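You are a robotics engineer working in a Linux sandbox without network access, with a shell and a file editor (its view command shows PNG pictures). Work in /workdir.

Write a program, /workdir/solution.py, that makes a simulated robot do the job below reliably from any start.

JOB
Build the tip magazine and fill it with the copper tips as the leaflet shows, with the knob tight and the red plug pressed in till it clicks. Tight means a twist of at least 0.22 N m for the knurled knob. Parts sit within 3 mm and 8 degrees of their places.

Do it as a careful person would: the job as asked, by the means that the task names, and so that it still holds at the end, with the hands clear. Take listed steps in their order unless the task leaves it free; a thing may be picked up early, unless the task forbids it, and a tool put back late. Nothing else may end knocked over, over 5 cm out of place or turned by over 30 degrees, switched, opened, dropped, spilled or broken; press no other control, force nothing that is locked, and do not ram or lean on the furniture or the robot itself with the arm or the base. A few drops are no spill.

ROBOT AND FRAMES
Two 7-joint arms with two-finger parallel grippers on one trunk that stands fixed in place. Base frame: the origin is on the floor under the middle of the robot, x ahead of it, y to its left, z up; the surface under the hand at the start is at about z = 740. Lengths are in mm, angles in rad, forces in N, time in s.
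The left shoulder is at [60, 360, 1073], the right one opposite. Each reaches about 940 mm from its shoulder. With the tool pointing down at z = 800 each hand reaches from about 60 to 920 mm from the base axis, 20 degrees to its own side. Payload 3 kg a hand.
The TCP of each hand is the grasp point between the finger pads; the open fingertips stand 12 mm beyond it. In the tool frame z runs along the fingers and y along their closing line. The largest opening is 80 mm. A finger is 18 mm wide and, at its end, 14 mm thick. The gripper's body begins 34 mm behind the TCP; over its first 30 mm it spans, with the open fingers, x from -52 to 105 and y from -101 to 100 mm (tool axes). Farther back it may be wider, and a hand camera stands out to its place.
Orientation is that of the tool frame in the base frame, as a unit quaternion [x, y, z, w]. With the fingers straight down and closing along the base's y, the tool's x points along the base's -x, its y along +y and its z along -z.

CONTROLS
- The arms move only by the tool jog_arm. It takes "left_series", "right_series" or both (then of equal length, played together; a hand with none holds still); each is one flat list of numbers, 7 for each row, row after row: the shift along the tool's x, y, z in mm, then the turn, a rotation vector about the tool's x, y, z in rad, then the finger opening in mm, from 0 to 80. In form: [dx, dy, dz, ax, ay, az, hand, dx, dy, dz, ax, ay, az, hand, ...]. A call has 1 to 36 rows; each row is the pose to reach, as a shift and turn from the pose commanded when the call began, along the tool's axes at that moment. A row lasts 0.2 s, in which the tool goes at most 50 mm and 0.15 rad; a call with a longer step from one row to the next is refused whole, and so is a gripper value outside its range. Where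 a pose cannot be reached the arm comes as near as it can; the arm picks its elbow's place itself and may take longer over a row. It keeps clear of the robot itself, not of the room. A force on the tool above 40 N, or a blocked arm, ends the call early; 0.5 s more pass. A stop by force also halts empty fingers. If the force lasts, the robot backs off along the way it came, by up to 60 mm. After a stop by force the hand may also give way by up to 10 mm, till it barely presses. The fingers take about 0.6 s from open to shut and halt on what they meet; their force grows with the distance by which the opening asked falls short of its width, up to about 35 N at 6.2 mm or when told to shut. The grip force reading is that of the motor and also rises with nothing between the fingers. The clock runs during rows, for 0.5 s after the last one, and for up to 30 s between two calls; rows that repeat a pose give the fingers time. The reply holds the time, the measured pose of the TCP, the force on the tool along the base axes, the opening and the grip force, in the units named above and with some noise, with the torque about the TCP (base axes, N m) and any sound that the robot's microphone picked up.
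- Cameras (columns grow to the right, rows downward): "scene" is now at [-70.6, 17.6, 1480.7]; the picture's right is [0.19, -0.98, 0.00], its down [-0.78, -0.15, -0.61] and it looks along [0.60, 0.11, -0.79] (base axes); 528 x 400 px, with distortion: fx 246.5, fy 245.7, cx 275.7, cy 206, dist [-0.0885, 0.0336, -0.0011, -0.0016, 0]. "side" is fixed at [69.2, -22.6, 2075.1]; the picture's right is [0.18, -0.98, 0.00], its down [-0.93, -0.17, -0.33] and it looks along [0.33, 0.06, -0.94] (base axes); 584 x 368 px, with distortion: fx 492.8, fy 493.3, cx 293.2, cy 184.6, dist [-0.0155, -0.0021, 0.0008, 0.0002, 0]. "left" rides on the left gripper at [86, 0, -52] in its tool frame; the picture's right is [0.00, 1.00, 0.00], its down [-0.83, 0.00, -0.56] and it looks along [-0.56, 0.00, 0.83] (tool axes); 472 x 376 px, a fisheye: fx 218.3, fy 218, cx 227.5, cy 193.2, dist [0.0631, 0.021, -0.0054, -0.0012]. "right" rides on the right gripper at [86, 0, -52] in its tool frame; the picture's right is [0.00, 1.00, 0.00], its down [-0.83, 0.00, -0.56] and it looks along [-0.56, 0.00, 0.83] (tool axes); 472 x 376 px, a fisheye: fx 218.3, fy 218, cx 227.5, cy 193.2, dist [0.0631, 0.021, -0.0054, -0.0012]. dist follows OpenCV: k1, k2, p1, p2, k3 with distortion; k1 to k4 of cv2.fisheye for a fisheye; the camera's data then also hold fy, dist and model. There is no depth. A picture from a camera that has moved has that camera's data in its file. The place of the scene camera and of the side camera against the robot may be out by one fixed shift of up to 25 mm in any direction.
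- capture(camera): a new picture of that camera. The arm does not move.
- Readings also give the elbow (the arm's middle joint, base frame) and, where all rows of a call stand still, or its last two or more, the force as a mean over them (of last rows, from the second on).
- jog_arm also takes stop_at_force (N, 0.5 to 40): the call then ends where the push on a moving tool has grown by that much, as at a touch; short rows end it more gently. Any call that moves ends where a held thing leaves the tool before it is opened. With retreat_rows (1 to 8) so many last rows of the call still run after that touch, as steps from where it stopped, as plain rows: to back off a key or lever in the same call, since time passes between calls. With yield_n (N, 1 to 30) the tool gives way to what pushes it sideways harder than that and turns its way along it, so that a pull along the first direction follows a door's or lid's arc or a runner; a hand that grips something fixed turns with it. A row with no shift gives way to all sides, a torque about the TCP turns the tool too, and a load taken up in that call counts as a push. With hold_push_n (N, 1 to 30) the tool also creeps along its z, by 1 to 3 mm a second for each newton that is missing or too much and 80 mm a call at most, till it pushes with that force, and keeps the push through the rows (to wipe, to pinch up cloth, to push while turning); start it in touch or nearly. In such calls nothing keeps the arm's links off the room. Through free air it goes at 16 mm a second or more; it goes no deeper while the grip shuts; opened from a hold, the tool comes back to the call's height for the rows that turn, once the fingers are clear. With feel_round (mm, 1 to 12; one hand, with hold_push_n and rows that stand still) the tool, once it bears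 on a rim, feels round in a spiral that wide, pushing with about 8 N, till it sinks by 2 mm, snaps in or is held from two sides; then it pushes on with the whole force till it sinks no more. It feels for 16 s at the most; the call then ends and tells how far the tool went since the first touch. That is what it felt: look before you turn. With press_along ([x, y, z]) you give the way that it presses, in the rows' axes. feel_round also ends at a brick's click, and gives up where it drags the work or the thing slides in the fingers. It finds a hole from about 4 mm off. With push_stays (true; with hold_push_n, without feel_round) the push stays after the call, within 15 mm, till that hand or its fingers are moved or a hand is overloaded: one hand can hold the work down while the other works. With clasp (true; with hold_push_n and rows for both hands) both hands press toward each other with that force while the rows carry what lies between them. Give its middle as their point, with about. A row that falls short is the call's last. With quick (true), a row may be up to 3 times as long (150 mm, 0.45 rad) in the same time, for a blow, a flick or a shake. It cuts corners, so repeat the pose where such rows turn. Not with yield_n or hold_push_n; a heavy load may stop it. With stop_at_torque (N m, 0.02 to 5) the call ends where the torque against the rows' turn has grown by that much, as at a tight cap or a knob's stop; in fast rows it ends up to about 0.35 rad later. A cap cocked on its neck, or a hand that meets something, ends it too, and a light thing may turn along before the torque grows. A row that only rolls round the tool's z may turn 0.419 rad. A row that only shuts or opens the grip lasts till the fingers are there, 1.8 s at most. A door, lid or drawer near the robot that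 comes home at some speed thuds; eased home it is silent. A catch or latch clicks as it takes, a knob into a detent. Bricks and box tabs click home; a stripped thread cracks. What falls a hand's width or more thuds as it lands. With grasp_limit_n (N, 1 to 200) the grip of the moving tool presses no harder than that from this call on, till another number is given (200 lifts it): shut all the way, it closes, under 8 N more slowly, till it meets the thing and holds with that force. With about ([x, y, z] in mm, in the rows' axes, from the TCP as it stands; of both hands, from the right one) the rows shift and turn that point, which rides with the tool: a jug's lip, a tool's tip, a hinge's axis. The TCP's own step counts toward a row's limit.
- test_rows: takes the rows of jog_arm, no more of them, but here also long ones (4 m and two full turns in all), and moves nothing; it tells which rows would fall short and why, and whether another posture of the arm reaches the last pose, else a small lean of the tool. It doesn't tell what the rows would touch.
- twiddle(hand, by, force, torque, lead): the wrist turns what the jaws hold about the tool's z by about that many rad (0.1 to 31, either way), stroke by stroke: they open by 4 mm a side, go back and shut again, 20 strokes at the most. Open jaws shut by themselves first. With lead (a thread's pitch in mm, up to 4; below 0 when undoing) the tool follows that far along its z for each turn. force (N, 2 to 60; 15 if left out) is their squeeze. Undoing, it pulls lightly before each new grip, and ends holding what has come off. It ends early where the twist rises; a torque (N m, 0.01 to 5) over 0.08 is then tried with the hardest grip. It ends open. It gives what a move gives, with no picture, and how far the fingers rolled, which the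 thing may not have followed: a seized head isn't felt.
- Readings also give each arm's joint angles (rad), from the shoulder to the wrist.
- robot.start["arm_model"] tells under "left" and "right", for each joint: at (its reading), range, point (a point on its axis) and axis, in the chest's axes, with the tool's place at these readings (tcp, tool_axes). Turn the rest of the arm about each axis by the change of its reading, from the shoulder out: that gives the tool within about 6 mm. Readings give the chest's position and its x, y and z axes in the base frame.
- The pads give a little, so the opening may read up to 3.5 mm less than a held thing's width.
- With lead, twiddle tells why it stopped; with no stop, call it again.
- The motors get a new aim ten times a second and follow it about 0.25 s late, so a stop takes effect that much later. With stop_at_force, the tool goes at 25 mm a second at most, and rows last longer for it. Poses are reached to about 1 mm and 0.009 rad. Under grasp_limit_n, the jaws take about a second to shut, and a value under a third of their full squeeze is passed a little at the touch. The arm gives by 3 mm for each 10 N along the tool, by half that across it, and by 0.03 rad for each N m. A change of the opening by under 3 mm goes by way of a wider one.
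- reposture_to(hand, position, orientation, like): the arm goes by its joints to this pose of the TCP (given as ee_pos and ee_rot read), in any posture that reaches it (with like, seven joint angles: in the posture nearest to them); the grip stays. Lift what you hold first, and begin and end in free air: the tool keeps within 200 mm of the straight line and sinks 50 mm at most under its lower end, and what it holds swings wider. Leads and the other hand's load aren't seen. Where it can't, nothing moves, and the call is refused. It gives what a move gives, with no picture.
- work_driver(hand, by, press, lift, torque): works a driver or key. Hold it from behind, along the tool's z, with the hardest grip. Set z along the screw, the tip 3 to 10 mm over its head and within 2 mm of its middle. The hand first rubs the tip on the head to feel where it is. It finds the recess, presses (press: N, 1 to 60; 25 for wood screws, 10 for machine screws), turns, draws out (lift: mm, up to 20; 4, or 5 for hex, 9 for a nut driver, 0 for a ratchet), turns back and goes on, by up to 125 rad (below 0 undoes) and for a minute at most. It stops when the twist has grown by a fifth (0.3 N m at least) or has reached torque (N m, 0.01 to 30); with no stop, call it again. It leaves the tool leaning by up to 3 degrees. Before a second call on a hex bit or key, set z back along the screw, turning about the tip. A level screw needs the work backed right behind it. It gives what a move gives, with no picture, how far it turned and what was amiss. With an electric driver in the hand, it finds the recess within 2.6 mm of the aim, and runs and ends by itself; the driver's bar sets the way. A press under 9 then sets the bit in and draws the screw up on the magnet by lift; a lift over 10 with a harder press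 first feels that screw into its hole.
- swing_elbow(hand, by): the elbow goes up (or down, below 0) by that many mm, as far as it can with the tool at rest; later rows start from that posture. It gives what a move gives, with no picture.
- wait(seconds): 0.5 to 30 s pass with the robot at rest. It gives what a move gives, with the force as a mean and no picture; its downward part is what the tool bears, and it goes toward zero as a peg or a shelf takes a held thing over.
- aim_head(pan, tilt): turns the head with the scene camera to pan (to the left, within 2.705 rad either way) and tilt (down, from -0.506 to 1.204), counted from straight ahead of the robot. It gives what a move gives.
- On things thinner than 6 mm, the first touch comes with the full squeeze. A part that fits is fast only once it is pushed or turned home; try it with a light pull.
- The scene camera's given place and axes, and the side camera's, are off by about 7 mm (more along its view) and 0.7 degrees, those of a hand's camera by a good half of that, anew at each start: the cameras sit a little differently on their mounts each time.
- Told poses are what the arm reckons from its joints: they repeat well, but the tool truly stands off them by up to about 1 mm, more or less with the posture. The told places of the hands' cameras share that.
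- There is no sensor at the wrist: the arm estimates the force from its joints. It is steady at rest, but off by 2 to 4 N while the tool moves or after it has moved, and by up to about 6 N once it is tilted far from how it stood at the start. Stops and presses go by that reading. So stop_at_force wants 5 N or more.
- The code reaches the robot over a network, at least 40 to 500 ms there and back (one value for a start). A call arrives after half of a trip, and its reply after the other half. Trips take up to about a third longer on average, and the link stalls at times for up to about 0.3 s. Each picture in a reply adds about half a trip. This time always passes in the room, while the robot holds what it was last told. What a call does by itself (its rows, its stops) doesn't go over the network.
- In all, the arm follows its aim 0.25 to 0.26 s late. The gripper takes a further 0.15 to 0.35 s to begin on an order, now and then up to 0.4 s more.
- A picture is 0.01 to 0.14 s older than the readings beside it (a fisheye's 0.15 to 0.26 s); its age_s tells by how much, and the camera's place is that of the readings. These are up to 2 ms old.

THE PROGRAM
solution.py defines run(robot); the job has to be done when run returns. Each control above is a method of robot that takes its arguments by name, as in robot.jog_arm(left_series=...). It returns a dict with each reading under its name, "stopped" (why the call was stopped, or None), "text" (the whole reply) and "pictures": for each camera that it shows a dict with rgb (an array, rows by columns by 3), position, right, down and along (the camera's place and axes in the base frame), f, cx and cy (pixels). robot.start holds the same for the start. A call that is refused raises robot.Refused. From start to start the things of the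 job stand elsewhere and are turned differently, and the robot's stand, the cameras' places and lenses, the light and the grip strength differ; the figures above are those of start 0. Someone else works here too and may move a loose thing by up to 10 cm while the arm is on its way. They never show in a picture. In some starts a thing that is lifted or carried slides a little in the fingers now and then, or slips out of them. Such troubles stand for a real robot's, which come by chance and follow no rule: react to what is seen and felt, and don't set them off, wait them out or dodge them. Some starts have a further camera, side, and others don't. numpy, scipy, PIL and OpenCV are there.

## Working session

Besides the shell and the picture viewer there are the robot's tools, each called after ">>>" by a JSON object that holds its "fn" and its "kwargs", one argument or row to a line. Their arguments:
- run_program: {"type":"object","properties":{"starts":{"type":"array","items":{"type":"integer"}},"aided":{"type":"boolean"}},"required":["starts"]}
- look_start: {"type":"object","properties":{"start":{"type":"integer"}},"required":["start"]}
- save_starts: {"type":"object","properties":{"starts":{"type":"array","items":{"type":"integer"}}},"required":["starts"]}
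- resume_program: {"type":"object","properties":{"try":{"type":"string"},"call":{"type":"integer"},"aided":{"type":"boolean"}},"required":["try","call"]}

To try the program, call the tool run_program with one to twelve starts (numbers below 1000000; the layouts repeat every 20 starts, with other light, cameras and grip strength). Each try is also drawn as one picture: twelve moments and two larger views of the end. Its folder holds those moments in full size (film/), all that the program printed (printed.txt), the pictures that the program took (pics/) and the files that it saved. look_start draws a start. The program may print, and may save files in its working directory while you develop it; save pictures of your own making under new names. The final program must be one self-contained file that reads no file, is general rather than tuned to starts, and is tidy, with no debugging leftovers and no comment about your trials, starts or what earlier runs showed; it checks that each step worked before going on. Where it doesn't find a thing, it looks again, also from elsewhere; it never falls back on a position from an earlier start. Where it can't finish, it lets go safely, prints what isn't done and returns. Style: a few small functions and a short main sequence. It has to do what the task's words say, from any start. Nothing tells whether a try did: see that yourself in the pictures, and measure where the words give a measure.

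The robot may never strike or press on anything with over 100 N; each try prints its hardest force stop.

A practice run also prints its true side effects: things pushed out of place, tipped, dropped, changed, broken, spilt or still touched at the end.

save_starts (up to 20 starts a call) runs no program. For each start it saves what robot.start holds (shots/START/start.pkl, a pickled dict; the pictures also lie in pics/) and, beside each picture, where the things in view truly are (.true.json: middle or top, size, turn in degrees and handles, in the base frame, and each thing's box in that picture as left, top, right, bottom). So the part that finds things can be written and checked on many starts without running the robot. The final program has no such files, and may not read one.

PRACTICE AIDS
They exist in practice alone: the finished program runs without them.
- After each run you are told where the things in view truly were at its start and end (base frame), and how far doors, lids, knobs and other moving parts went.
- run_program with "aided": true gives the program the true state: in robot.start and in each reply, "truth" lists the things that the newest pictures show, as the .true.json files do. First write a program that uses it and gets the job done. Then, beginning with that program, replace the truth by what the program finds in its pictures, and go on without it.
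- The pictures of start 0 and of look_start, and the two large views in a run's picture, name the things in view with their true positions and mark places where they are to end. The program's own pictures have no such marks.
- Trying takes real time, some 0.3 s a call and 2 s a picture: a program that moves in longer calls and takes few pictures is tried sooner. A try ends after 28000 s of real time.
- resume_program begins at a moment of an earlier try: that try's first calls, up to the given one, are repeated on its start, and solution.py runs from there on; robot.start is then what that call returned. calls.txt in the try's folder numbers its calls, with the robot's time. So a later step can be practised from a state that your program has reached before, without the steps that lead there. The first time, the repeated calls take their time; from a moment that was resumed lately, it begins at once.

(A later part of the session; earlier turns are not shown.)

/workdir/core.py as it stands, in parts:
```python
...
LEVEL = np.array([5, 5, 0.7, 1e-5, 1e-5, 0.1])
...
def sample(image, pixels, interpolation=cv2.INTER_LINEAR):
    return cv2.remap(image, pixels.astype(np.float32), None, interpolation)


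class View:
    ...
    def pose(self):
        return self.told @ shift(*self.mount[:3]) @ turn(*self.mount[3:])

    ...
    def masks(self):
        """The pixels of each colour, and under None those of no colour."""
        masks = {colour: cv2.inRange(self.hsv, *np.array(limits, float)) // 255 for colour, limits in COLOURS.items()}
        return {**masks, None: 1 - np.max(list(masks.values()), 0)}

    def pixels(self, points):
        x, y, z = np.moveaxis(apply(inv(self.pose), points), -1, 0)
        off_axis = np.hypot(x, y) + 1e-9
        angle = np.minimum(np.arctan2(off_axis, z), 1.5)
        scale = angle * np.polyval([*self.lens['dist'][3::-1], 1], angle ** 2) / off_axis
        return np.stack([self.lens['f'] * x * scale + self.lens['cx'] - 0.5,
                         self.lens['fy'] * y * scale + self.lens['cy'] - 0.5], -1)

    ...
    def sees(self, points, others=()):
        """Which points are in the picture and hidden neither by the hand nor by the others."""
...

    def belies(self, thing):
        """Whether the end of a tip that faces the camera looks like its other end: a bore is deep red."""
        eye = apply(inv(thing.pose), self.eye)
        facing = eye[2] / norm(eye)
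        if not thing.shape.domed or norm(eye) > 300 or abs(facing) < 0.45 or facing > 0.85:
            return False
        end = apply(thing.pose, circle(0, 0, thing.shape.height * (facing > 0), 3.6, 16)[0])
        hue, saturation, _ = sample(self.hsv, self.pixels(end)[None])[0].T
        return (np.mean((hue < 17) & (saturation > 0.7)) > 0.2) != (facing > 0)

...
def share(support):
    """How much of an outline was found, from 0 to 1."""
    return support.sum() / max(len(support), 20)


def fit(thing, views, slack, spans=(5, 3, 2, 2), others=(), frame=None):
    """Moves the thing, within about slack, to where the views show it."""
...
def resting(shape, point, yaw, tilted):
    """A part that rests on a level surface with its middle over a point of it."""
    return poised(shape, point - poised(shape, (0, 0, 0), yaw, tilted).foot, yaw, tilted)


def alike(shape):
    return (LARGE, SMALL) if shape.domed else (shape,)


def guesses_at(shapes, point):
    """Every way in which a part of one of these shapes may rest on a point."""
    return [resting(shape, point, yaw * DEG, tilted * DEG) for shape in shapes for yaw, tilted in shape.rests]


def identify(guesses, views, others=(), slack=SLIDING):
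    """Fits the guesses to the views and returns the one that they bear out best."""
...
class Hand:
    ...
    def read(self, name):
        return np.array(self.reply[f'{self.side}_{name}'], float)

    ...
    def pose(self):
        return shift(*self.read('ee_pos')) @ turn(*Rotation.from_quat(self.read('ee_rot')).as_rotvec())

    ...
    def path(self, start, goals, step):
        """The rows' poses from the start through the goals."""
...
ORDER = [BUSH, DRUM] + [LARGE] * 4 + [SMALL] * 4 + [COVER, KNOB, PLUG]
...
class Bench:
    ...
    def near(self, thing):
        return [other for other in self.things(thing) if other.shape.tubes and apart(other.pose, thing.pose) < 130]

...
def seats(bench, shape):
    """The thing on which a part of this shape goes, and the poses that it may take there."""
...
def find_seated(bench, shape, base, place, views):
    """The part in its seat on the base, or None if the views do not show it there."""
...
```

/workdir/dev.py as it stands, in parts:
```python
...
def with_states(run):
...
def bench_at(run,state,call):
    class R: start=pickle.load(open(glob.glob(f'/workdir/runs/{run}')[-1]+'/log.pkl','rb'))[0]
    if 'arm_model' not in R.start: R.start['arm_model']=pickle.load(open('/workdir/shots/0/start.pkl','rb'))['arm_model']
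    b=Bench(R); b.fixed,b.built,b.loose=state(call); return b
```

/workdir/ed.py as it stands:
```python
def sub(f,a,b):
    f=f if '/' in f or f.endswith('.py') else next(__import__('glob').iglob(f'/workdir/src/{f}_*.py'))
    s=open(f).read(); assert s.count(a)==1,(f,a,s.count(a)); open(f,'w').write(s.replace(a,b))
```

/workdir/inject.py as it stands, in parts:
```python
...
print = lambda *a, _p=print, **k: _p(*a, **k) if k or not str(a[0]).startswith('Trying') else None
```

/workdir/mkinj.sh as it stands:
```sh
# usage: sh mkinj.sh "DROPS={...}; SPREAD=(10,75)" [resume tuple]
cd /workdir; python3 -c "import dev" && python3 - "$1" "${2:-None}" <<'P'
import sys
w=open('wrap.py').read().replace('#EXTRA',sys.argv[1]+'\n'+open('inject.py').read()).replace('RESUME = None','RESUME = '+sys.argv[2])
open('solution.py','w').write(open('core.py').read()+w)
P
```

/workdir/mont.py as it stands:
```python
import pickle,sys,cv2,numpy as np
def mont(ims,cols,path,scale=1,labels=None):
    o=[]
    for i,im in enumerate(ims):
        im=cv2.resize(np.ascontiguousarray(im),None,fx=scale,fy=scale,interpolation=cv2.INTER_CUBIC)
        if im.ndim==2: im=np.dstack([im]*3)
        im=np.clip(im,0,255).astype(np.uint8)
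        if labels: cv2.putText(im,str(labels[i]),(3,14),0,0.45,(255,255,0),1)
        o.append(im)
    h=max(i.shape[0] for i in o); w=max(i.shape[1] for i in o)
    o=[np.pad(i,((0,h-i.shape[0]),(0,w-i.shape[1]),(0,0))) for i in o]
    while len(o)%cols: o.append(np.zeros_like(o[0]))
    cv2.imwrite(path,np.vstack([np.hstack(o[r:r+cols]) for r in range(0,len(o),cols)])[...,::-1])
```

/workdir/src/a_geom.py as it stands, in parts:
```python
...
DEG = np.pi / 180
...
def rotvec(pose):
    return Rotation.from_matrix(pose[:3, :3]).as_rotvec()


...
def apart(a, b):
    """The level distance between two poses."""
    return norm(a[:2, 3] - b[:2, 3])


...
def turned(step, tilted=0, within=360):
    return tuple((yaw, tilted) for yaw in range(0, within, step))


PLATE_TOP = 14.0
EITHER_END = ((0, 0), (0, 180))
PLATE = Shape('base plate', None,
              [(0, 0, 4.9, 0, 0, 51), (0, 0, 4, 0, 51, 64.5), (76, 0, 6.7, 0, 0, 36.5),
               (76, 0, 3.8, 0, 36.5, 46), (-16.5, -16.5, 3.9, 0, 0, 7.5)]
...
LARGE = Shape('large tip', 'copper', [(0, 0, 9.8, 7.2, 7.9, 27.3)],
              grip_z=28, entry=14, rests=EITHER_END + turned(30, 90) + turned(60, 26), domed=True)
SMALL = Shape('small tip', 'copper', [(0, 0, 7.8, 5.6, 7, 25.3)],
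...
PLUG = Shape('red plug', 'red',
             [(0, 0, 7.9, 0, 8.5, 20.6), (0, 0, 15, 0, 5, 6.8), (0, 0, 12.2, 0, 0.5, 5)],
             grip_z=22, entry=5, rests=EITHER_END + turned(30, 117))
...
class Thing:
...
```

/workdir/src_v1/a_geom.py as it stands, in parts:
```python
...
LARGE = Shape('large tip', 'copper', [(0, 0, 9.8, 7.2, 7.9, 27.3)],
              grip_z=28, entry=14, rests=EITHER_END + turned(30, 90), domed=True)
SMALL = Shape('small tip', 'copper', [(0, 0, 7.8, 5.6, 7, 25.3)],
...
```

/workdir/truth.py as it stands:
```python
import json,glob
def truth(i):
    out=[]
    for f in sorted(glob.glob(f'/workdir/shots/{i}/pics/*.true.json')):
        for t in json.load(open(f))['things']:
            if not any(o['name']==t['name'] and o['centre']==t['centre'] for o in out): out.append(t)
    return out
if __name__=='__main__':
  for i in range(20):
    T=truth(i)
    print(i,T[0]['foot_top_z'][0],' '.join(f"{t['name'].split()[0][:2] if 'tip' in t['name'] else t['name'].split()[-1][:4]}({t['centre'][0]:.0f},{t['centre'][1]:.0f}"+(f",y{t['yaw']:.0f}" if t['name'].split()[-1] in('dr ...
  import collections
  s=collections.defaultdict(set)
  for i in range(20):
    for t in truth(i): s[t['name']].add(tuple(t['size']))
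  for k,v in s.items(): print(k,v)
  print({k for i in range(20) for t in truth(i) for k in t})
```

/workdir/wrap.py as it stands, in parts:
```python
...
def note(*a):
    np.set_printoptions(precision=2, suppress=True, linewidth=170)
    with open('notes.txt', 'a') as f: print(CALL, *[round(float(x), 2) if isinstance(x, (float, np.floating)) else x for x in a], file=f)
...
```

```bash
cd /workdir && cat src/g_work.py
```

```text
# ---------------------------------------------------------------- the work

THREAD = 7.5    # how far the knob is above its seat when its thread takes
TIGHT = 0.26    # the least twist, in N m, that counts as tight; 0.22 is asked for


def inspect(bench, move):
    """Looks at the part from just above it and plans anew by what is seen; returns the move and the view."""
    hand, part = move.hand, move.part
    travel(bench, hand, shift(z=65) @ move.grasp, width_at(part, move.grasp) + GAP)
    view = hand.look()
    known = identify([Thing(part.shape, part.pose)], [view], bench.near(part))
    fresh = identify(guesses_at(alike(part.shape), part.foot), [view], bench.near(part))
    seen = fresh if fresh.quality > max(0.48, 1.08 * known.quality) else known
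    note('hover', seen)
    if seen.quality < 0.85 * seen.least_quality:
        raise Trouble(f'the {part.shape.name} is not where it was')
    part.shape, part.pose, part.inspected = seen.shape, seen.pose, True
    return plan(bench, [part], [hand]), view


def pick(bench, move, view):
    """Takes the part, after measuring it once more between the fingers."""
    hand, part, width = move.hand, move.part, width_at(move.part, move.grasp)
    travel(bench, hand, shift(z=25) @ move.grasp, width + GAP)
    if not hand.move(move.grasp, rest=2, stop_at_force=6):
        raise Trouble(f'the fingers met something beside the {part.shape.name}')
    expected, close_view = part.pose, hand.look()
    support = fit(part, [close_view], LEVEL, (6, 4, 3, 2), bench.near(part))
    fit(part, [view, close_view], LEVEL, (4, 3, 2), bench.near(part))
    note('low', share(support), (part.pose - expected)[:3, 3])
    if share(support) < 0.35 or apart(part.pose, expected) > 3.5:
        raise Trouble(f'the {part.shape.name} is not between the fingers')
    hand.move(opening=0, rest=2)
    note('shut', hand.read('grip_width'), width)
    if not (width - 3.7 if part.upright else width / 2) < hand.read('grip_width') < width + 2:
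        hand.move(opening=width + GAP, rest=3)
        raise Trouble(f'the fingers missed the {part.shape.name}')
    hand.held = squared(Thing(part.shape, inv(hand.pose) @ part.pose))
    bench.loose.remove(part)


def squared(held):
    """A part, given in the tool frame, once the shut fingers have squared and centred it."""
    axis = held.pose[:3, 2]
    new_axis = axis * ((0, 1, 0) if abs(axis[1]) > 0.7 else (1, 0, 1))
    held.pose = turn(*np.cross(axis, new_axis / norm(new_axis))) @ held.pose
    return Thing(held.shape, shift(y=-held.middle[1]) @ held.pose)


def measure_held(hand, view):
    """Finds how the held part lies in the fingers now, and returns it as a thing in the room."""
    shape, guesses = hand.held.shape, []
    for slid, pitch, yaw in product((0, 5), (0, -8, 8), (0, -4, 4, -8, 8) if shape.flat else (0,)):
        guess = Thing(shape, hand.pose @ shift(z=slid) @ turn(0, pitch * DEG, yaw * DEG) @ hand.held.pose)
        guess.quality = share(fit(guess, [view], IN_FINGERS, (9, 6, 4, 3, 2), frame=hand.pose))
        guesses.append(guess)
    part = max(guesses, key=lambda guess: guess.quality)
    note('held', part.quality, (inv(hand.pose) @ part.pose @ inv(hand.held.pose))[:3, 3], rotvec(inv(hand.pose) @ part.pose @ inv(hand.held.pose)) / DEG)
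    hand.held.pose = inv(hand.pose) @ part.pose
    return part


def let_go(hand):
    """Opens a little and goes up."""
    hand.held = None
    if hand.opening == 0:
        hand.move(opening=hand.read('grip_width') + 6, rest=3)
    hand.move(shift(z=25) @ hand.aim, shift(z=60) @ hand.aim, step=15, rest=2)


def level_lean(held, lean):
    """The lean near this one at which the axis of a held part is upright or level."""
    x, y, z = (tool_pose((0, 0, 0), 0, lean) @ held.pose)[:3, 2]
    return np.clip(lean - wrap(np.arctan2(x, z), np.pi / 2) * (abs(y) < 0.7), *FLIP)


def set_down(bench, hand, pose):
    """Sets the held part on the table with the tool at about this pose."""
    travel(bench, hand, shift(z=20) @ pose)
    measure_held(hand, hand.look())
    x, y, _, yaw, lean, _ = hand.coordinates(pose)
    pose = put_on((x, y, TABLE), hand.held, yaw, level_lean(hand.held, lean))
    hand.move(shift(z=12) @ pose, pose, step=3, stop_at_force=5)
    part = hand.load
    let_go(hand)
    note('left', part)
    tilted = min((rest[1] * DEG for rest in part.shape.rests), key=lambda t: abs(t - tilt(part.pose)))
    yaw = bearing(part.pose[:, 2 if tilted else 0])
    bench.loose.append(resting(part.shape, (*part.middle[:2], TABLE), yaw, tilted))


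def aim_at_seat(bench, move, place):
    """Brings the held part over its seat and measures both; returns the tool's pose for the part at home."""
    hand, base = move.hand, move.base
    travel(bench, hand, shift(z=hand.held.shape.entry + 14) @ base.pose @ place @ inv(hand.held.pose))
    view = hand.look()
    part = measure_held(hand, view)
    before = base.pose
    support = fit(base, [view], LEVEL, (6, 4, 3, 2), bench.near(base) + [part])
    note('base', share(support), (base.pose - before)[:3, 3], base.pose[2, 3], view.belies(part))
    if share(support) < 0.35:
        raise Trouble(f'the {base.shape.name} is not seen clearly')
    home = base.pose @ place @ inv(hand.held.pose)
    if part.quality < 0.35 or clearance(home, hand_boxes(part.shape.width + 4), bench.cloud()) < -1:
        raise Trouble(f'the {part.shape.name} has shifted in the fingers')
    return home


def insert(bench, move, place):
    """Lowers the held part into its seat, feeling for the hole where it catches; returns whether it got there."""
    hand, shape = move.hand, move.part.shape
    home = shift(z=THREAD * (shape is KNOB)) @ aim_at_seat(bench, move, place)
    hand.move(shift(z=shape.entry + 5) @ home, step=10, rest=1)
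    for _ in range(3):
        hand.move(home, step=3, stop_at_force=6)
        note('down', (hand.pose - home)[:3, 3], hand.read('force'))
        if hand.pose[2, 3] - home[2, 3] > 3:
            hand.move(rest=3, hold_push_n=8, feel_round=3)
            note('feel', (hand.pose - home)[:3, 3])
        if hand.pose[2, 3] - home[2, 3] < 3:
            return True
    return False


def screw_down(hand, goal):
    """Turns the knob down its thread until it is tight and snugs it up slowly; returns whether it got tight."""
    home = shift(*(goal - hand.load.pose)[:3, 3]) @ hand.aim
    for torque in np.linspace(0.4, TIGHT, 8):
        hand.do('twiddle', hand=hand.side, by=12, torque=float(torque), lead=1.25)
        why = hand.reply['stopped'] or ''
        note('twiddle', (hand.load.pose - goal)[:3, 3], extra(hand))
        hand.move(shift(*(home - hand.aim)[:3, 3]) @ hand.aim, home, opening=KNOB.width + GAP, rest=1)
        if 'torque asked for' in why or any(float(twist) >= TIGHT for twist in re.findall(r'(\d+\.\d+) N m', why)):
            hand.move(opening=0, rest=3)
            hand.move(*[hand.aim @ turn(z=half * DEG / 2) for half in range(1, 33)], stop_at_torque=0.7)
            return True
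    return False


def press_in(hand):
    """Presses the plug down, harder each time, until it clicks; returns whether it did."""
    for options in ({'hold_push_n': 14}, {'hold_push_n': 20, 'feel_round': 2}, {'hold_push_n': 28}):
        if 'snap' not in hand.heard:
            hand.move(rest=8, **options)
            note('push', hand.pose[:3, 3], extra(hand))
    return 'snap' in hand.heard


def find_seated(bench, shape, base, place, views):
    """The part in its seat on the base, or None if the views do not show it there."""
    part = Thing(shape, base.pose @ place)
    fit(base, views, LEVEL, others=bench.near(base) + [part])
    support = fit(part, views, LEVEL, (8, 5, 3, 2), bench.near(part))
    part.quality = share(support) * np.mean([not view.belies(part) for view in views])
    note('set', part.quality, (part.pose - base.pose @ place)[:3, 3], [view.belies(part) for view in views])
    return part if part.quality > 0.45 and norm((part.pose - base.pose @ place)[:3, 3]) < 2.5 else None


def put_in(bench, move, place):
    """Puts the held part into its seat and fastens it; returns whether it is fast."""
    hand, shape = move.hand, move.part.shape
    hand.heard, on_thread = '', shape is KNOB and apart(move.part.pose, move.goal) < 4
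    if not (on_thread or insert(bench, move, place) or insert(bench, move, place)):
        raise Trouble(f'the {shape.name} does not go in')
    return screw_down(hand, move.goal) if shape is KNOB else press_in(hand) if shape is PLUG else True


def seat(bench, move):
    """Seats the held part, lets go and checks that it sits; one that slips out over its seat may sit too."""
    hand, shape, base, place = move.hand, move.part.shape, move.base, inv(move.base.pose) @ move.goal
    try:
        fast = put_in(bench, move, place)
    except Trouble as trouble:
        if hand.held or apart(hand.pose, move.goal) > 15:
            raise
        note('TROUBLE', trouble, 'over its seat')
        print(f'Checking the seat, since {trouble}.')
        fast = shape not in (KNOB, PLUG)
    let_go(hand)
    part = fast and (find_seated(bench, shape, base, place, [hand.look()])
                     or find_seated(bench, shape, base, place, look_around(bench, hand, base.middle)))
    if not part:
        raise Trouble(f'the {shape.name} does not sit fast')
    bench.built.append(part)


def free_hands(bench):
    """Sets down on the table what the hands still hold."""
    for hand in (hand for hand in bench.hands if hand.held):
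        points, lean = bench.cloud(), level_lean(hand.held, hand.coordinates(hand.pose)[4])
        poses = [put_on(spot, hand.held, bearing(spot - hand.shoulder), lean)
                 for spot in free_spots(bench, hand.load, points)]
        set_down(bench, hand, max(poses, key=lambda pose: min(ease(hand, pose, 60, points), 2)))


def advance(bench, shape):
    """Makes one move toward getting a part of this shape into its seat."""
    if not (move := plan(bench, bench.candidates(shape))):
        doubted = bench.candidates(shape) or [part for part in bench.loose if part.shape in alike(shape)]
        bench.forget(*[part.middle for part in doubted], bench.the(PLATE).middle)
        raise Trouble(f'no {shape.name} can be taken')
    hand, part, grasp = move.hand, move.part, move.grasp
    try:
        move, view = inspect(bench, move)
        if not move:
            hand.barred.append((grasp, 8))
        elif part.shape is shape:
            grasp = move.grasp
            pick(bench, move, view)
            if move.base:
                seat(bench, move)
            else:
                set_down(bench, hand, move.goal @ inv(part.pose) @ grasp)
    except Trouble:
        hand.barred.append((grasp, 4))
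        bench.forget(hand.pose[:3, 3], part.middle)
        raise


def mount(bench, shape):
    """Gets one more part of this shape into its seat, by as many moves as it takes."""
    count = len(bench.built)
    for attempt in range(20):
        for hand in bench.hands if attempt % 10 == 0 else ():
            hand.barred.clear()
        try:
            free_hands(bench)
            if bench.clues:
                search(bench)
            advance(bench, shape)
        except Trouble as trouble:
            note('TROUBLE', trouble)
            print(f'Trying again, since {trouble}.')
        if len(bench.built) > count:
            return
    raise Trouble(f'the {shape.name} could not be put in')


def withdraw(bench):
    """Leaves the hands empty and clear of the work."""
    with suppress(Trouble):
        free_hands(bench)
    for hand in bench.hands:
        with suppress(Trouble):
            park(hand)


def run(robot):
    bench = Bench(robot)
    try:
        survey(bench)
        for shape in ORDER:
            mount(bench, shape)
        print('The magazine is built and filled, the knob is tight and the plug has clicked in.')
    except Trouble as trouble:
        print(f'Stopped, since {trouble}. Not fitted:', ', '.join(shape.name for shape in ORDER[len(bench.built):]))
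    withdraw(bench)
```

```bash
cd /workdir && cat dev.py ed.py t8.py t9.py inject.py; cat ev.py
```

```text
import glob,pickle,json,time,os,sys
os.environ['OMP_NUM_THREADS']='1'; os.environ['OPENBLAS_NUM_THREADS']='1'
open('/workdir/core.py','w').write(''.join(open(f).read() for f in sorted(glob.glob('/workdir/src/[a-z]_*.py'))))
import core
from core import *
core.note=print
Thing.__repr__ = lambda t: f'{t.shape.name} q{t.quality:.2f} {t.middle.round(1)} t{tilt(t.pose)/DEG:.0f}' + (f' b{bearing(t.pose[:,2])/DEG:.0f}' if tilt(t.pose) > .03 else '')
from mont import mont
from truth import truth
np.set_printoptions(precision=2,suppress=True,linewidth=170)
def told(r,s):
    T=shift(*r[s+'_ee_pos']); T[:3,:3]=Rotation.from_quat(r[s+'_ee_rot']).as_matrix(); return T
def overlay(view,things,size=300,others=(),pad=10,focus=None):
    qs=[]
    for t in things:
        P,_=t.shape.outline(apply(inv(t.pose),view.eye)); P=apply(t.pose,P); q=view.pixels(P); s=view.sees(P,[o for o in list(others)+list(things) if o is not t]); qs.append(q[s] if s.any() else q[:1])
    q=np.vstack(qs); f=q if focus is None else qs[focus]
    lo=np.clip(f.min(0)-pad,0,[440,350]).astype(int); hi=np.clip(f.max(0)+pad,lo+20,[472,376]).astype(int); S=size/max(hi-lo)
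    im=cv2.resize(view.lens['rgb'][lo[1]:hi[1],lo[0]:hi[0]],None,fx=S,fy=S,interpolation=cv2.INTER_CUBIC)
    im=(255*(im/255)**.7).astype(np.uint8)
    for k,qq in enumerate(qs):
      for u in qq: cv2.circle(im,tuple((((u-lo+.5)*S-.5)*8).astype(int)),5,[(0,255,0),(255,255,0),(0,255,255),(255,0,255)][k%4],-1,cv2.LINE_AA,3)
    return im
import re
def load(run):
    d=glob.glob(f'/workdir/runs/{run}')[-1]; start,log=pickle.load(open(d+'/log.pkl','rb'))
    mounts={'left':np.zeros(6),'right':np.zeros(6)}; last=start; views=[]
    for i,(name,kw,r) in enumerate(log):
        if 'left_ee_pos' in r: last=r
        if name=='capture' and kw['camera'] in mounts:
            s=kw['camera']
            if 'rgb' not in r['pictures'][s]: r['pictures'][s]['rgb']=cv2.imread(sorted(glob.glob(f'{d}/pics/*.png'),key=lambda f:int(f.split('/')[-1].split('_')[0]))[len(glob.glob(f'{d}/pics/000*.png'))+len(views)])[...,::-1].copy()
            v=View(r['pictures'][s],told(last,s),last[s+'_grip_width'],mounts[s]); v.side=s; v.truth=r.get('truth'); v.call=i+1; views.append(v)
    return views,log,mounts
def survey_views(run):
    V,log,M=load(run); V=V[:14]
    plate=find_fixture(PLATE,V[:1],0,14) or find_fixture(PLATE,V[1:2],0,14); plate.pose[2,3]=754
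    for vs in(V[4:9],V[9:14]): fit_mount(plate,vs)
    T=[]
    for v in V:
        for t in v.truth or []:
            if t not in T: T.append(t)
    return V,plate,T

NAME={'bronze bush':BUSH,'magazine drum':DRUM,'large copper tip':LARGE,'small copper tip':SMALL,'amber magazine cover':COVER,'knurled knob':KNOB,'dust plug':PLUG}
def versus(t,T):
    m=apply(t.pose,(12.5,0,8)) if t.shape is COVER else t.middle
    c=[x for x in T if x['name'] in NAME]
    if not c: return None,99
    b=min(c,key=lambda x:norm(np.array(x['centre'])-m)); return b,(m-b['centre'])[:2]

def calibrated(run):
    V,log,M=load(run)
    plate=find_fixture(PLATE,V[1:2],0,14) or find_fixture(PLATE,V[:1],0,14); plate.pose[2,3]=754
    for vs in (V[3:8],V[9:14]): fit_mount(plate,vs)
    return V,log,plate

SHAPES = {s.name: s for s in ORDER + [PLATE, RACK, LEAFLET]}
def with_states(run):
    V,log,M=load(run); d=glob.glob(f'/workdir/runs/{run}')[-1]
    S=pickle.load(open(d+'/states.pkl','rb'))
    for s,h in zip(('left','right'),S[min(S)][1]): M[s][:]=h[0]
    def state(call):
        k=max(c for c in S if c<=call)
        return [[Thing(SHAPES[n],p.copy()) for n,p in l] for l in S[k][0]]
    return {v.call:v for v in V},log,state,[l.split() for l in open(d+'/notes.txt')]

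def bench_at(run,state,call):
    class R: start=pickle.load(open(glob.glob(f'/workdir/runs/{run}')[-1]+'/log.pkl','rb'))[0]
    if 'arm_model' not in R.start: R.start['arm_model']=pickle.load(open('/workdir/shots/0/start.pkl','rb'))['arm_model']
    b=Bench(R); b.fixed,b.built,b.loose=state(call); return b
def sub(f,a,b):
    f=f if '/' in f or f.endswith('.py') else next(__import__('glob').iglob(f'/workdir/src/{f}_*.py'))
    s=open(f).read(); assert s.count(a)==1,(f,a,s.count(a)); open(f,'w').write(s.replace(a,b))
# false-positive test of find_seated: empty seats, from single hover views and from search views
from dev import *
from collections import defaultdict
R=defaultdict(list); core.note=lambda *a:R[KEY].append((round(a[1],2),round(norm(a[2]),1)))
for run in ['022_start13','022_start107','015_start119','022_start105']:
    V,log,state,N=with_states(run)
    for w in N:
        if len(w)>2 and w[1]=='set' and int(w[0]) in V:
            b=bench_at(run,state,int(w[0])); n=len(b.built)
            if n>12 or state(int(w[0])-1)[1].__len__()==n: continue
            sh=ORDER[n]; base,goals=seats(b,sh); KEY=sh.name
            for g in goals[::36]: find_seated(b,sh,base,inv(base.pose)@g,[V[int(w[0])]])
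    b=bench_at(run,state,34); KEY='bush'
    for v in list(V.values())[3:8]: find_seated(b,BUSH,b.fixed[0],np.eye(4),[v])
for k,v in R.items(): print(k,len(v),sorted([(float(a),float(b)) for a,b in v if b<3.5],reverse=True)[:4])
# replays the first stock-taking of recorded runs
from dev import *
core.note=lambda *a:None
for run in [os.path.basename(d) for a in sys.argv[1:] for d in sorted(glob.glob(f'runs/{a}*'))]:
    V,log,state,N=with_states(run); c=min(int(w[0]) for w in N if len(w)>1 and w[1]=='plan'); b=bench_at(run,state,c); old=b.loose; b.loose=[]
    take_stock(b,list(V.values())[:14])
    odd=[t for t in b.loose if not any(o.shape is t.shape and norm(o.middle-t.middle)<3 and abs(tilt(o.pose)-tilt(t.pose))<.1 for o in old)]
    print(run[9:],b.missing(*ORDER),odd or '','%.2f'%min(t.quality/t.least_quality for t in b.loose),end=' | ')
# practice only: drops parts on purpose to exercise the recovery
START = int(os.getcwd().split('start')[-1].split('_')[0])
RNG = np.random.default_rng(START)
_aim_at_seat, DROPPED = aim_at_seat, set()
def aim_at_seat(bench, move, place):
    n = len(bench.built)
    if n in DROPS.get(START, DROPS.get(None, ())) and n not in DROPPED:
        DROPPED.add(n); hand = move.hand
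        a, r = RNG.uniform(0, 6.28), RNG.uniform(*SPREAD)
        goal = shift(z=hand.held.shape.entry + 14) @ move.base.pose @ place @ inv(hand.held.pose)
        goal[:2, 3] = bench.the(PLATE).pose[:2, 3] + (r * np.cos(a), r * np.sin(a))
        box = np.vstack([hand_boxes(30), [[hand.held.cloud.min(0), hand.held.cloud.max(0)]]])
        while clearance(goal, box, bench.cloud()) < 22: goal[2, 3] += 5
        travel(bench, hand, goal)
        note('DROP', hand.held.shape.name, goal[:3, 3] - bench.the(PLATE).pose[:3, 3])
        hand.move(opening=hand.read('grip_width') + 10, rest=4); hand.move(opening=0, rest=3)
    return _aim_at_seat(bench, move, place)
_move, _travel, ARMED = Hand.move, travel, []
def travel(bench, hand, goal, opening=None):
    n = len(bench.built)
    if hand.held and n in MOVING.get(START, ()) and n not in DROPPED:
        DROPPED.add(n); ARMED.append(bench)
    _travel(bench, hand, goal, opening)
def slipping_move(self, *goals, **kw):
    if ARMED and self.held:
        bench = ARMED.pop(); path = self.path(self.aim, goals, 22); k = int(RNG.uniform(0.4, 0.9) * len(path))
        w = float(self.read('grip_width')) + 12
        rows = [[*row[:3, 3], *rotvec(row), w * (i >= k)] for i, row in enumerate(inv(self.aim) @ path[:min(36, k + 3)])]
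        name = self.held.shape.name
        self.do('jog_arm', **{f'{self.side}_series': np.ravel(rows).tolist()})
        note('DROP', name, self.pose[:3, 3] - bench.the(PLATE).pose[:3, 3])
        _move(self, opening=w, rest=2); _move(self, opening=0, rest=3)
    return _move(self, *goals, **kw)
Hand.move = slipping_move
print = lambda *a, _p=print, **k: _p(*a, **k) if k or not str(a[0]).startswith('Trying') else None
import sys,glob,re
import numpy as np
for d in [x for a in sys.argv[1:] for x in sorted(glob.glob(f'/workdir/runs/{a}*'))]:
    L=open(d+'/notes.txt').read().split('\n'); print('==',d.split('/')[-1]); prev=None; mins={}; cur=''
    for l in L:
        w=l.split()
        if len(w)<2: continue
        k=w[1]; show=k not in('hover','low','shut','held','base','down','set','plan','found','stock','STOP','push','twiddle')
        vec=[np.array(x.split(),float) for x in re.findall(r'\[([-\d. ]+)\]',l)]
        if k=='plan': show=w[2]!='seat_move' and prev!='hover'; cur=' '.join(w[4:6])
        if k=='found': show=int(w[0])>33
        if k=='stock': show=not l.endswith('[]')
        if k=='STOP': show='as much as was' not in l and 'torque' not in l and 'sank' not in l
        if k in('low','held','base','set','hover'):
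            q=float(w[2]) if k!='hover' else float(re.search(r' q([\d.]+)',l).group(1))
            mins[k]=min(mins.get(k,(9,)),(q,cur.split()[0]))
            if k=='held': show=abs(vec[0]).max()>2.5 or abs(vec[1]).max()>4
            elif k!='hover': show=abs(vec[0]).max()>(1.5 if k=='set' else 2.2)
        if k=='twiddle': show='torque' in l; l=re.sub(r"'t: [\d.]+', |'stopped.*",'',l)
        if k=='push': show='snap' not in l
        if k=='feel': l+=' '+cur
        if k in('left','real') or k=='feel' and abs(vec[0][2])<3 or k=='twiddle' and abs(vec[0][2])<3.5: show=k=='real'
        if k=='plan': l=l.split('->')[0].replace('_move','')
        if k=='stock': l=re.sub(r'\(.*\)','',l)
        if k=='TROUBLE' and 'slipped' in l and prev in('DROP','STOP'): show=False
        if show: print(l[:150])
        prev=k
    print('min',mins)
```

```bash
cd /workdir && cat > t10.py <<'E'
# colour share on the visible points of a seated part: true seats versus empty seats
from dev import *
from collections import defaultdict
core.note=lambda *a:None
R=defaultdict(list)
def tint(view,part,others):
    pts=part.cloud; pts=part.middle+0.8*(pts-part.middle)
    s=view.sees(pts,others)
    if not s.any(): return 0
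    return float(sample(view.masks[part.shape.colour],view.pixels(pts[s])[None]).mean())
def probe(b,sh,base,place,v):
    part=Thing(sh,base.pose@place); old=base.pose
    fit(base,[v],LEVEL,others=b.near(base)+[part])
    q=share(fit(part,[v],LEVEL,(8,5,3,2),b.near(part))); d=norm((part.pose-base.pose@place)[:3,3]); base.pose=old
    return round(float(q),2),round(float(d),1),round(tint(v,part,b.near(part)),2)
for run in [os.path.basename(d) for a in sys.argv[1:] for d in sorted(glob.glob(f'runs/{a}*'))]:
    V,log,state,N=with_states(run)
    for w in N:
        if len(w)>2 and w[1]=='set' and int(w[0]) in V:
            c=int(w[0]); b=bench_at(run,state,c); n=len(b.built)
            if len(state(c-1)[1])==n: continue
            if n<13:
                sh=ORDER[n]; base,goals=seats(b,sh)
                for g in goals[::36]: R[sh.name,'empty'].append(probe(b,sh,base,inv(base.pose)@g,V[c]))
            last=b.built.pop(); base,goals=seats(b,last.shape); g=min(goals,key=lambda g:apart(g,last.pose)+norm(rotvec(inv(g)@last.pose)))
            R[last.shape.name,'true'].append(probe(b,last.shape,base,inv(base.pose)@g,V[c]))
for k,v in sorted(R.items()):
    v=np.array(v); print(k,len(v),'q',np.percentile(v[:,0],[0,50,100]),'tint',np.percentile(v[:,2],[0,5,50,95,100]))
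E
time python3 t10.py 012 015 022
```

```text
('bronze bush', 'true') 20 q [0.8  0.85 0.9 ] tint [0.93 0.95 0.99 1.   1.  ]
('cover', 'empty') 18 q [0.15 0.21 0.29] tint [0.   0.   0.01 0.05 0.08]
('cover', 'true') 18 q [0.69 0.76 0.8 ] tint [0.66 0.67 0.77 0.85 0.86]
('drum', 'empty') 20 q [0.02 0.03 0.06] tint [0. 0. 0. 0. 0.]
('drum', 'true') 20 q [0.67 0.72 0.75] tint [0.96 0.96 0.97 0.99 0.99]
('knob', 'empty') 18 q [0.2  0.27 0.35] tint [0.43 0.44 0.48 0.5  0.51]
('knob', 'true') 17 q [0.67 0.73 0.8 ] tint [1. 1. 1. 1. 1.]
('large tip', 'empty') 200 q [0.   0.35 0.54] tint [0. 0. 0. 0. 0.]
('large tip', 'true') 79 q [0.7  0.86 0.92] tint [0.24 0.48 0.63 0.8  0.85]
('red plug', 'empty') 17 q [0.27 0.36 0.53] tint [0.   0.   0.03 0.07 0.08]
('small tip', 'empty') 187 q [0.13 0.37 0.57] tint [0. 0. 0. 0. 0.]
('small tip', 'true') 74 q [0.59 0.87 0.94] tint [0.48 0.52 0.61 0.71 0.78]
real	0m37.162s
user	0m35.711s
sys	0m1.207s
```

```bash
cd /workdir && python3 - <<'E'
from ed import sub
sub('b','''    def belies(self, thing):''','''    def tint(self, thing, others):
        """How much of what is seen of the thing has its colour, from 0 to 1."""
        points = 0.8 * thing.cloud + 0.2 * thing.middle
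        seen = self.sees(points, others)
        return sample(self.masks[thing.shape.colour], self.pixels(points)[None])[0, seen].sum() / (seen.sum() + 1)

    def belies(self, thing):''')
sub('g','''    part.quality = share(support) * np.mean([not view.belies(part) for view in views])
    note('set', part.quality, (part.pose - base.pose @ place)[:3, 3], [view.belies(part) for view in views])
    return part if part.quality > 0.45 and norm((part.pose - base.pose @ place)[:3, 3]) < 2.5 else None''',
'''    part.quality = share(support) * np.mean([not view.belies(part) for view in views])
    tint = max(view.tint(part, bench.near(part)) for view in views)
    note('set', part.quality, (part.pose - base.pose @ place)[:3, 3], tint, [view.belies(part) for view in views])
    return part if part.quality > 0.45 and tint > 0.15 and norm((part.pose - base.pose @ place)[:3, 3]) < 2.5 else None''')
E
cat > t11.py <<'E'
from dev import *
out=[]
core.note=lambda *a:out.append((round(float(a[1]),2),round(float(a[3]),2)))
for run in [os.path.basename(d) for a in sys.argv[1:] for d in sorted(glob.glob(f'runs/{a}*'))]:
    V,log,state,N=with_states(run)
    w=[w for w in N if len(w)>2 and w[1]=='set'][-1]; c=int(w[0]); b=bench_at(run,state,c)
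    if len(b.built)!=12: continue
    b.loose=[]
    base,goals=seats(b,PLUG); r=find_seated(b,PLUG,base,inv(base.pose)@goals[0],[V[c]]); out.append(bool(r))
print(out)
E
python3 t11.py 012 015 022; cat t7.py; grep -h "t2[0-9] " runs/02*/notes.txt | head -20
```

```text
[(0.78, 0.99), True, (0.77, 0.99), True, (0.76, 0.99), True, (0.74, 0.99), True, (0.75, 0.99), True, (0.77, 0.99), True, (0.68, 0.99), True, (0.69, 0.99), True, (0.76, 0.99), True, (0.74, 0.99), True, (0.76, 0.99), True, (0.74, 0.99), True, (0.73, 0.99), True, (0.7, 0.99), True, (0.77, 0.99), True, (0.62, 0.99), True, (0.68, 0.99), True]
from dev import *
runs=[os.path.basename(d) for a in sys.argv[1:] for d in sorted(glob.glob(f'runs/{a}*'))]
sh=lambda t:f'{t.shape.name[:5]} t{tilt(t.pose)/DEG:.0f} q{t.quality:.2f}'
for run in runs:
    V,log,state,N=with_states(run); last=None; seen=set()
    for w in N:
        if len(w)>2 and w[1]=='plan': last=np.array(re.search(r'\[([-\d. ]+)\]',' '.join(w)).group(1).split(),float),int(w[0])
        if len(w)>2 and w[1]=='hover':
            v=V[int(w[0])]; b=bench_at(run,state,last[1]); p=min(b.loose,key=lambda t:norm(t.middle-last[0])); near=b.near(p)
            k=identify([Thing(p.shape,p.pose)],[v],near); f=identify(guesses_at(p.shape,p.foot),[v],near)
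            T=[t for t in v.truth or [] if t['name'] in NAME and norm(t['centre']-p.middle)<20 and NAME[t['name']] in alike(p.shape)]
            differ=k.shape is not f.shape or k.pose[:3,2]@f.pose[:3,2]<.8
            key=(p.shape.name,*(p.middle/15).round(),round(tilt(p.pose)))
            if (differ and f.quality>.75*k.quality or k.quality<1.15*k.least_quality) and key not in seen and max(k.quality,f.quality)>.12:
                seen.add(key); print(run[:3],run[9:],w[0],'known',sh(k),'| fresh',sh(f),'| true',[(t['name'][:5],t['tilt']) for t in T])
119 found large tip q0.64 [427.3  87.8 755.1] t26 b-167
119 plan seat_move left large tip q0.64 [427.3  87.8 755.1] t26 b-167 -> [626.86  63.09 759.36]
121 hover large tip q0.55 [426.7  88.  755.1] t26 b-165
121 plan seat_move left large tip q0.64 [426.7  88.  755.1] t26 b-165 -> [626.86  63.09 759.36]
```

```bash
cd /workdir && python3 - <<'E'
from ed import sub
import re
f='/workdir/src/a_geom.py'; s=open(f).read()
s=s.replace("rests=EITHER_END + turned(30, 90) + turned(60, 26), domed=True","rests=EITHER_END + turned(30, 90), domed=True")
s=s.replace("EITHER_END = ((0, 0), (0, 180))\n","EITHER_END = ((0, 0), (0, 180))\nROCKED = turned(60, 26)   # a tip may stay aslant on its round end, which shows only from close by\n")
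open(f,'w').write(s)
sub('c','''def guesses_at(shapes, point):
    """Every way in which a part of one of these shapes may rest on a point."""
    return [resting(shape, point, yaw * DEG, tilted * DEG) for shape in shapes for yaw, tilted in shape.rests]''',
'''def guesses_at(shapes, point, more=()):
    """Every way in which a part of one of these shapes may rest on a point."""
    return [resting(shape, point, yaw * DEG, tilted * DEG) for shape in shapes for yaw, tilted in shape.rests + more]''')
sub('g','''identify(guesses_at(alike(part.shape), part.foot), [view]''','''identify(guesses_at(alike(part.shape), part.foot, ROCKED * part.shape.domed), [view]''')
E
python3 t9.py 012 015 022; echo; sh mkinj.sh "DROPS={}; SPREAD=(10,70); MOVING={105:(0,3,8,11),109:(2,7,11,12),102:(3,6,8,9)}"
```

```text
12 0  1.31 | 2 0  1.10 | 5 0  1.32 | 6 0  1.33 | 7 0  1.33 | 9 0  1.26 | 101 0  1.59 | 104 0  1.44 | 108 0  1.32 | 110 0  1.45 | 111 0  1.35 | 116 0  1.40 | 117 0  1.46 | 118 0 [small tip q0.38 [ 634.2 -209.8  752.6] t0] 1.27 | 119 0  1.46 | 102 0  1.25 | 105 0  1.38 | 107 0  1.42 | 109 0  1.27 | 118 0  1.24 | 13 0  1.22 | 
```

>>> {"fn": "run_program", "kwargs": {
  "starts": [105,109,102],
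  "aided": true
}}

```text
start 105: the program ran to its end; ended at 1020 s after 297 calls; force stops 0; side effects: none; picture: runs/023_start105/film.png
truly, at the start (base frame, mm): bronze bush middle [419.0, 7.0, 758.0], turned 9.0 degrees; magazine drum middle [467.0, 202.0, 756.0], turned -60.0 degrees; large copper tip middle [375.0, -113.0, 753.0], turned 110.0 degrees; small copper tip middle [674.0, -259.0, 752.0], turned -162.0 degrees; large copper tip middle [441.0, -204.0, 753.0], turned 43.0 degrees; small copper tip middle [408.0, 51.0, 752.0], turned 80.0 degrees; large copper tip middle [669.0, -320.0, 753.0], turned 169.0 degrees; small copper tip middle [710.0, -200.0, 752.0], turned -150.0 degrees; large copper tip middle [459.0, -143.0, 753.0], turned -132.0 degrees; small copper tip middle [719.0, -74.0, 752.0], turned 111.0 degrees; amber magazine cover middle [661.0, 347.0, 748.0], turned -129.0 degrees; knurled knob middle [644.0, -119.0, 749.0], turned -169.0 degrees; dust plug middle [712.0, 2.0, 750.0], turned 145.0 degrees; leaflet middle [888.0, -54.0, 873.0], turned -83.0 degrees
truly, at the end (base frame, mm): bronze bush middle [578.0, 20.0, 772.0], turned -15.0 degrees; magazine drum middle [578.0, 20.0, 770.0], turned -91.0 degrees; large copper tip middle [578.0, -22.0, 772.0], turned 107.0 degrees; small copper tip middle [548.0, -10.0, 771.0], turned -81.0 degrees; large copper tip middle [535.0, 21.0, 772.0], turned 14.0 degrees; small copper tip middle [549.0, 51.0, 771.0], turned 32.0 degrees; large copper tip middle [622.0, 20.0, 772.0], turned 170.0 degrees; small copper tip middle [610.0, 50.0, 771.0], turned 169.0 degrees; large copper tip middle [579.0, 63.0, 772.0], turned -119.0 degrees; small copper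 tip middle [608.0, -11.0, 771.0], turned 96.0 degrees; amber magazine cover middle [591.0, 20.0, 798.0], turned -90.0 degrees; knurled knob middle [578.0, 20.0, 815.0], turned 168.0 degrees; dust plug middle [535.0, 20.0, 799.0], turned 154.0 degrees
Checking the seat, since a part slipped out of the fingers.
Checking the seat, since a part slipped out of the fingers.
The magazine is built and filled, the knob is tight and the plug has clicked in.

start 109: the program ran to its end; ended at 986 s after 357 calls; force stops 0; side effects: none; picture: runs/023_start109/film.png
truly, at the start (base frame, mm): bronze bush middle [342.0, 109.0, 758.0], turned 13.0 degrees; magazine drum middle [546.0, 254.0, 756.0], turned 160.0 degrees; large copper tip middle [707.0, 112.0, 753.0], turned -82.0 degrees; small copper tip middle [596.0, 146.0, 752.0], turned 31.0 degrees; large copper tip middle [632.0, -122.0, 753.0], turned 35.0 degrees; small copper tip middle [644.0, -211.0, 752.0], turned 114.0 degrees; large copper tip middle [440.0, 46.0, 753.0], turned -46.0 degrees; small copper tip middle [391.0, -14.0, 752.0], turned -114.0 degrees; large copper tip middle [662.0, -268.0, 753.0], turned -88.0 degrees; small copper tip middle [502.0, -335.0, 752.0], turned -1.0 degrees; amber magazine cover middle [807.0, 254.0, 748.0], turned 70.0 degrees; knurled knob middle [708.0, -121.0, 749.0], turned 29.0 degrees; dust plug middle [461.0, -99.0, 750.0], turned -160.0 degrees; leaflet middle [857.0, -76.0, 873.0], turned -89.0 degrees
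truly, at the end (base frame, mm): bronze bush middle [578.0, 20.0, 772.0], turned 26.0 degrees; magazine drum middle [579.0, 20.0, 770.0], turned 178.0 degrees; large copper tip middle [581.0, 63.0, 772.0], turned -147.0 degrees; small copper tip middle [611.0, 49.0, 771.0], turned 45.0 degrees; large copper tip middle [536.0, 22.0, 772.0], turned 21.0 degrees; small copper tip middle [550.0, 52.0, 771.0], turned 100.0 degrees; large copper tip middle [622.0, 18.0, 772.0], turned -108.0 degrees; small copper tip middle [547.0, -9.0, 771.0], turned -86.0 degrees; large copper tip middle [577.0, -23.0, 772.0], turned -61.0 degrees; small copper tip middle [609.0, -11.0, 771.0], turned 2.0 degrees; amber magazine cover middle [591.0, 20.0, 798.0], turned -91.0 degrees; knurled knob middle [578.0, 20.0, 815.0], turned -44.0 degrees; dust plug middle [535.0, 21.0, 799.0], turned -124.0 degrees
Checking the seat, since a part slipped out of the fingers.
Checking the seat, since a part slipped out of the fingers.
Checking the seat, since a part slipped out of the fingers.
The magazine is built and filled, the knob is tight and the plug has clicked in.

start 102: the program ran to its end; ended at 951 s after 339 calls; force stops 0; side effects: none; picture: runs/023_start102/film.png
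truly, at the start (base frame, mm): bronze bush middle [643.0, 146.0, 758.0], turned -105.0 degrees; magazine drum middle [536.0, 206.0, 756.0], turned 108.0 degrees; large copper tip middle [689.0, -199.0, 753.0], turned -105.0 degrees; small copper tip middle [453.0, -44.0, 752.0], turned 0.0 degrees; large copper tip middle [432.0, -173.0, 753.0], turned -41.0 degrees; small copper tip middle [387.0, -256.0, 752.0], turned -22.0 degrees; large copper tip middle [502.0, -259.0, 753.0], turned 54.0 degrees; small copper tip middle [739.0, -149.0, 752.0], turned -92.0 degrees; large copper tip middle [760.0, -299.0, 753.0], turned -5.0 degrees; small copper tip middle [461.0, -87.0, 752.0], turned 66.0 degrees; amber magazine cover middle [740.0, 278.0, 748.0], turned -52.0 degrees; knurled knob middle [783.0, 71.0, 749.0], turned 157.0 degrees; dust plug middle [506.0, -66.0, 750.0], turned -171.0 degrees
truly, at the end (base frame, mm): bronze bush middle [628.0, 20.0, 772.0], turned -117.0 degrees; magazine drum middle [629.0, 19.0, 770.0], turned 88.0 degrees; large copper tip middle [628.0, -23.0, 772.0], turned -88.0 degrees; small copper tip middle [599.0, 50.0, 771.0], turned -30.0 degrees; large copper tip middle [586.0, 21.0, 772.0], turned -59.0 degrees; small copper tip middle [660.0, 49.0, 771.0], turned 137.0 degrees; large copper tip middle [630.0, 62.0, 772.0], turned -156.0 degrees; small copper tip middle [659.0, -11.0, 771.0], turned -115.0 degrees; large copper tip middle [672.0, 19.0, 772.0], turned 99.0 degrees; small copper tip middle [598.0, -11.0, 771.0], turned 109.0 degrees; amber magazine cover middle [641.0, 20.0, 798.0], turned -90.0 degrees; knurled knob middle [628.0, 20.0, 815.0], turned 70.0 degrees; dust plug middle [586.0, 20.0, 799.0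], turned 145.0 degrees
Checking the seat, since a part slipped out of the fingers.
The magazine is built and filled, the knob is tight and the plug has clicked in.
```

```bash
cd /workdir && python3 ev.py 023
```

```text
== 023_start102
83 DROP large tip [ -36.02 -135.64   86.25]
91 found large tip q0.60 [ 569.3 -140.   766.7] t112 b12
91 plan flip right large tip q0.60 [ 569.3 -140.   766.7] t112 b12 
100 held 0.64 [-2.97  0.19 -1.03] [-0.13 21.48 -0.1 ]
140 STOP row 8 (right hand): the held thing left the tool
146 found large tip q0.70 [ 696.9 -271.1  753.7] t180 b-143
146 plan flip right large tip q0.70 [ 696.9 -271.1  753.7] t180 b-143 
157 plan shift right large tip q0.00 [ 602.3 -428.3  749.7] t90 b173 
188 DROP small tip [-59.32 -56.94 101.55]
196 found small tip q0.71 [526.3 -39.7 747.7] t90 b175
229 DROP small tip [ 29.28 -31.44  82.25]
234 plan shift right small tip q0.71 [526.3 -39.7 747.7] t90 b175 
241 DROP small tip [-168.72    2.06   56.35]
252 found small tip q0.63 [456.3  26.2 747.7] t90 b140
252 found red plug q0.74 [487.7 -71.6 750.3] t0
252 plan shift left small tip q0.63 [456.3  26.2 747.7] t90 b140 
263 plan flip left small tip q0.00 [429.3  50.7 747.7] t90 b82 
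339 real 1230 cpu 60
min {'hover': (0.38, 'large'), 'low': (0.37, 'large'), 'held': (0.56, 'red'), 'base': (0.64, 'large'), 'set': (0.63, 'small')}
== 023_start105
40 DROP bronze bush [ -0.01   0.1  131.  ]
45 set 0.24 [-4.23 -5.41  0.01] 0.0 [False]
51 set 0.24 [-4.16 -2.76  0.13] 0.07 [False, False, False]
51 TROUBLE the bronze bush does not sit fast
57 found bronze bush q0.49 [548.2  18.4 771.7] t1
57 found small tip q0.57 [406.9  51.1 752.7] t0
106 DROP large tip [-42.38   0.85  61.04]
174 DROP small tip [  84.12 -110.05  101.54]
182 found small tip q0.68 [ 691.5 -155.7  747.7] t90 b-61
182 found knob q0.62 [ 644.  -119.3  749.5] t0
195 plan flip right small tip q0.68 [ 691.5 -155.7  747.7] t90 b-61 
244 DROP knob [  9.27 -20.78 100.52]
252 found knob q0.84 [ 638.5 -140.3  749.5] t0
297 real 1362 cpu 104
min {'hover': (0.4, 'small'), 'low': (0.57, 'small'), 'set': (0.24, 'bronze'), 'held': (0.64, 'small'), 'base': (0.64, 'red')}
== 023_start109
69 DROP large tip [-43.69   0.62 100.94]
74 set 0.27 [-1.69  2.28  0.56] 0.84 [False]
80 set 0.4 [-2.29  0.87 -1.56] 0.93 [False, False, False]
80 TROUBLE the large tip does not sit fast
86 found large tip q0.52 [536.5  21.  779.4] t58 b-1
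86 plan shift left large tip q0.52 [536.5  21.  779.4] t58 b-1 
94 held 0.83 [-0.35  0.23  1.16] [-0.14 -7.09 -0.06]
140 plan flip right large tip q0.00 [376.4 115.7 749.7] t90 b-67 
189 DROP small tip [-30.59 -29.88  61.14]
247 DROP knob [ -1.42   0.47 100.88]
251 TROUBLE the knob does not sit fast
258 found knob q0.84 [598.7  -2.1 802.7] t3 b-42
269 held 0.7 [-0.62 -0.17  1.56] [-0.04  6.76  0.01]
292 DROP red plug [-53.62 -16.57 116.95]
301 found red plug q0.48 [451.7 -43.4 751.7] t117 b118
301 plan shift right red plug q0.48 [451.7 -43.4 751.7] t117 b118 
312 held 0.36 [0.08 1.2  1.84] [ 0.23  0.28 -4.96]
315 plan flip left red plug q0.00 [378.  -38.1 751.7] t117 b76 
334 TROUBLE the red plug is not where it was
340 found red plug q0.62 [377.7 -39.9 750.3] t0
357 real 1256 cpu 72
min {'hover': (0.21, 'red'), 'low': (0.55, 'red'), 'held': (0.36, 'red'), 'base': (0.66, 'knob'), 'set': (0.27, 'large')}
```

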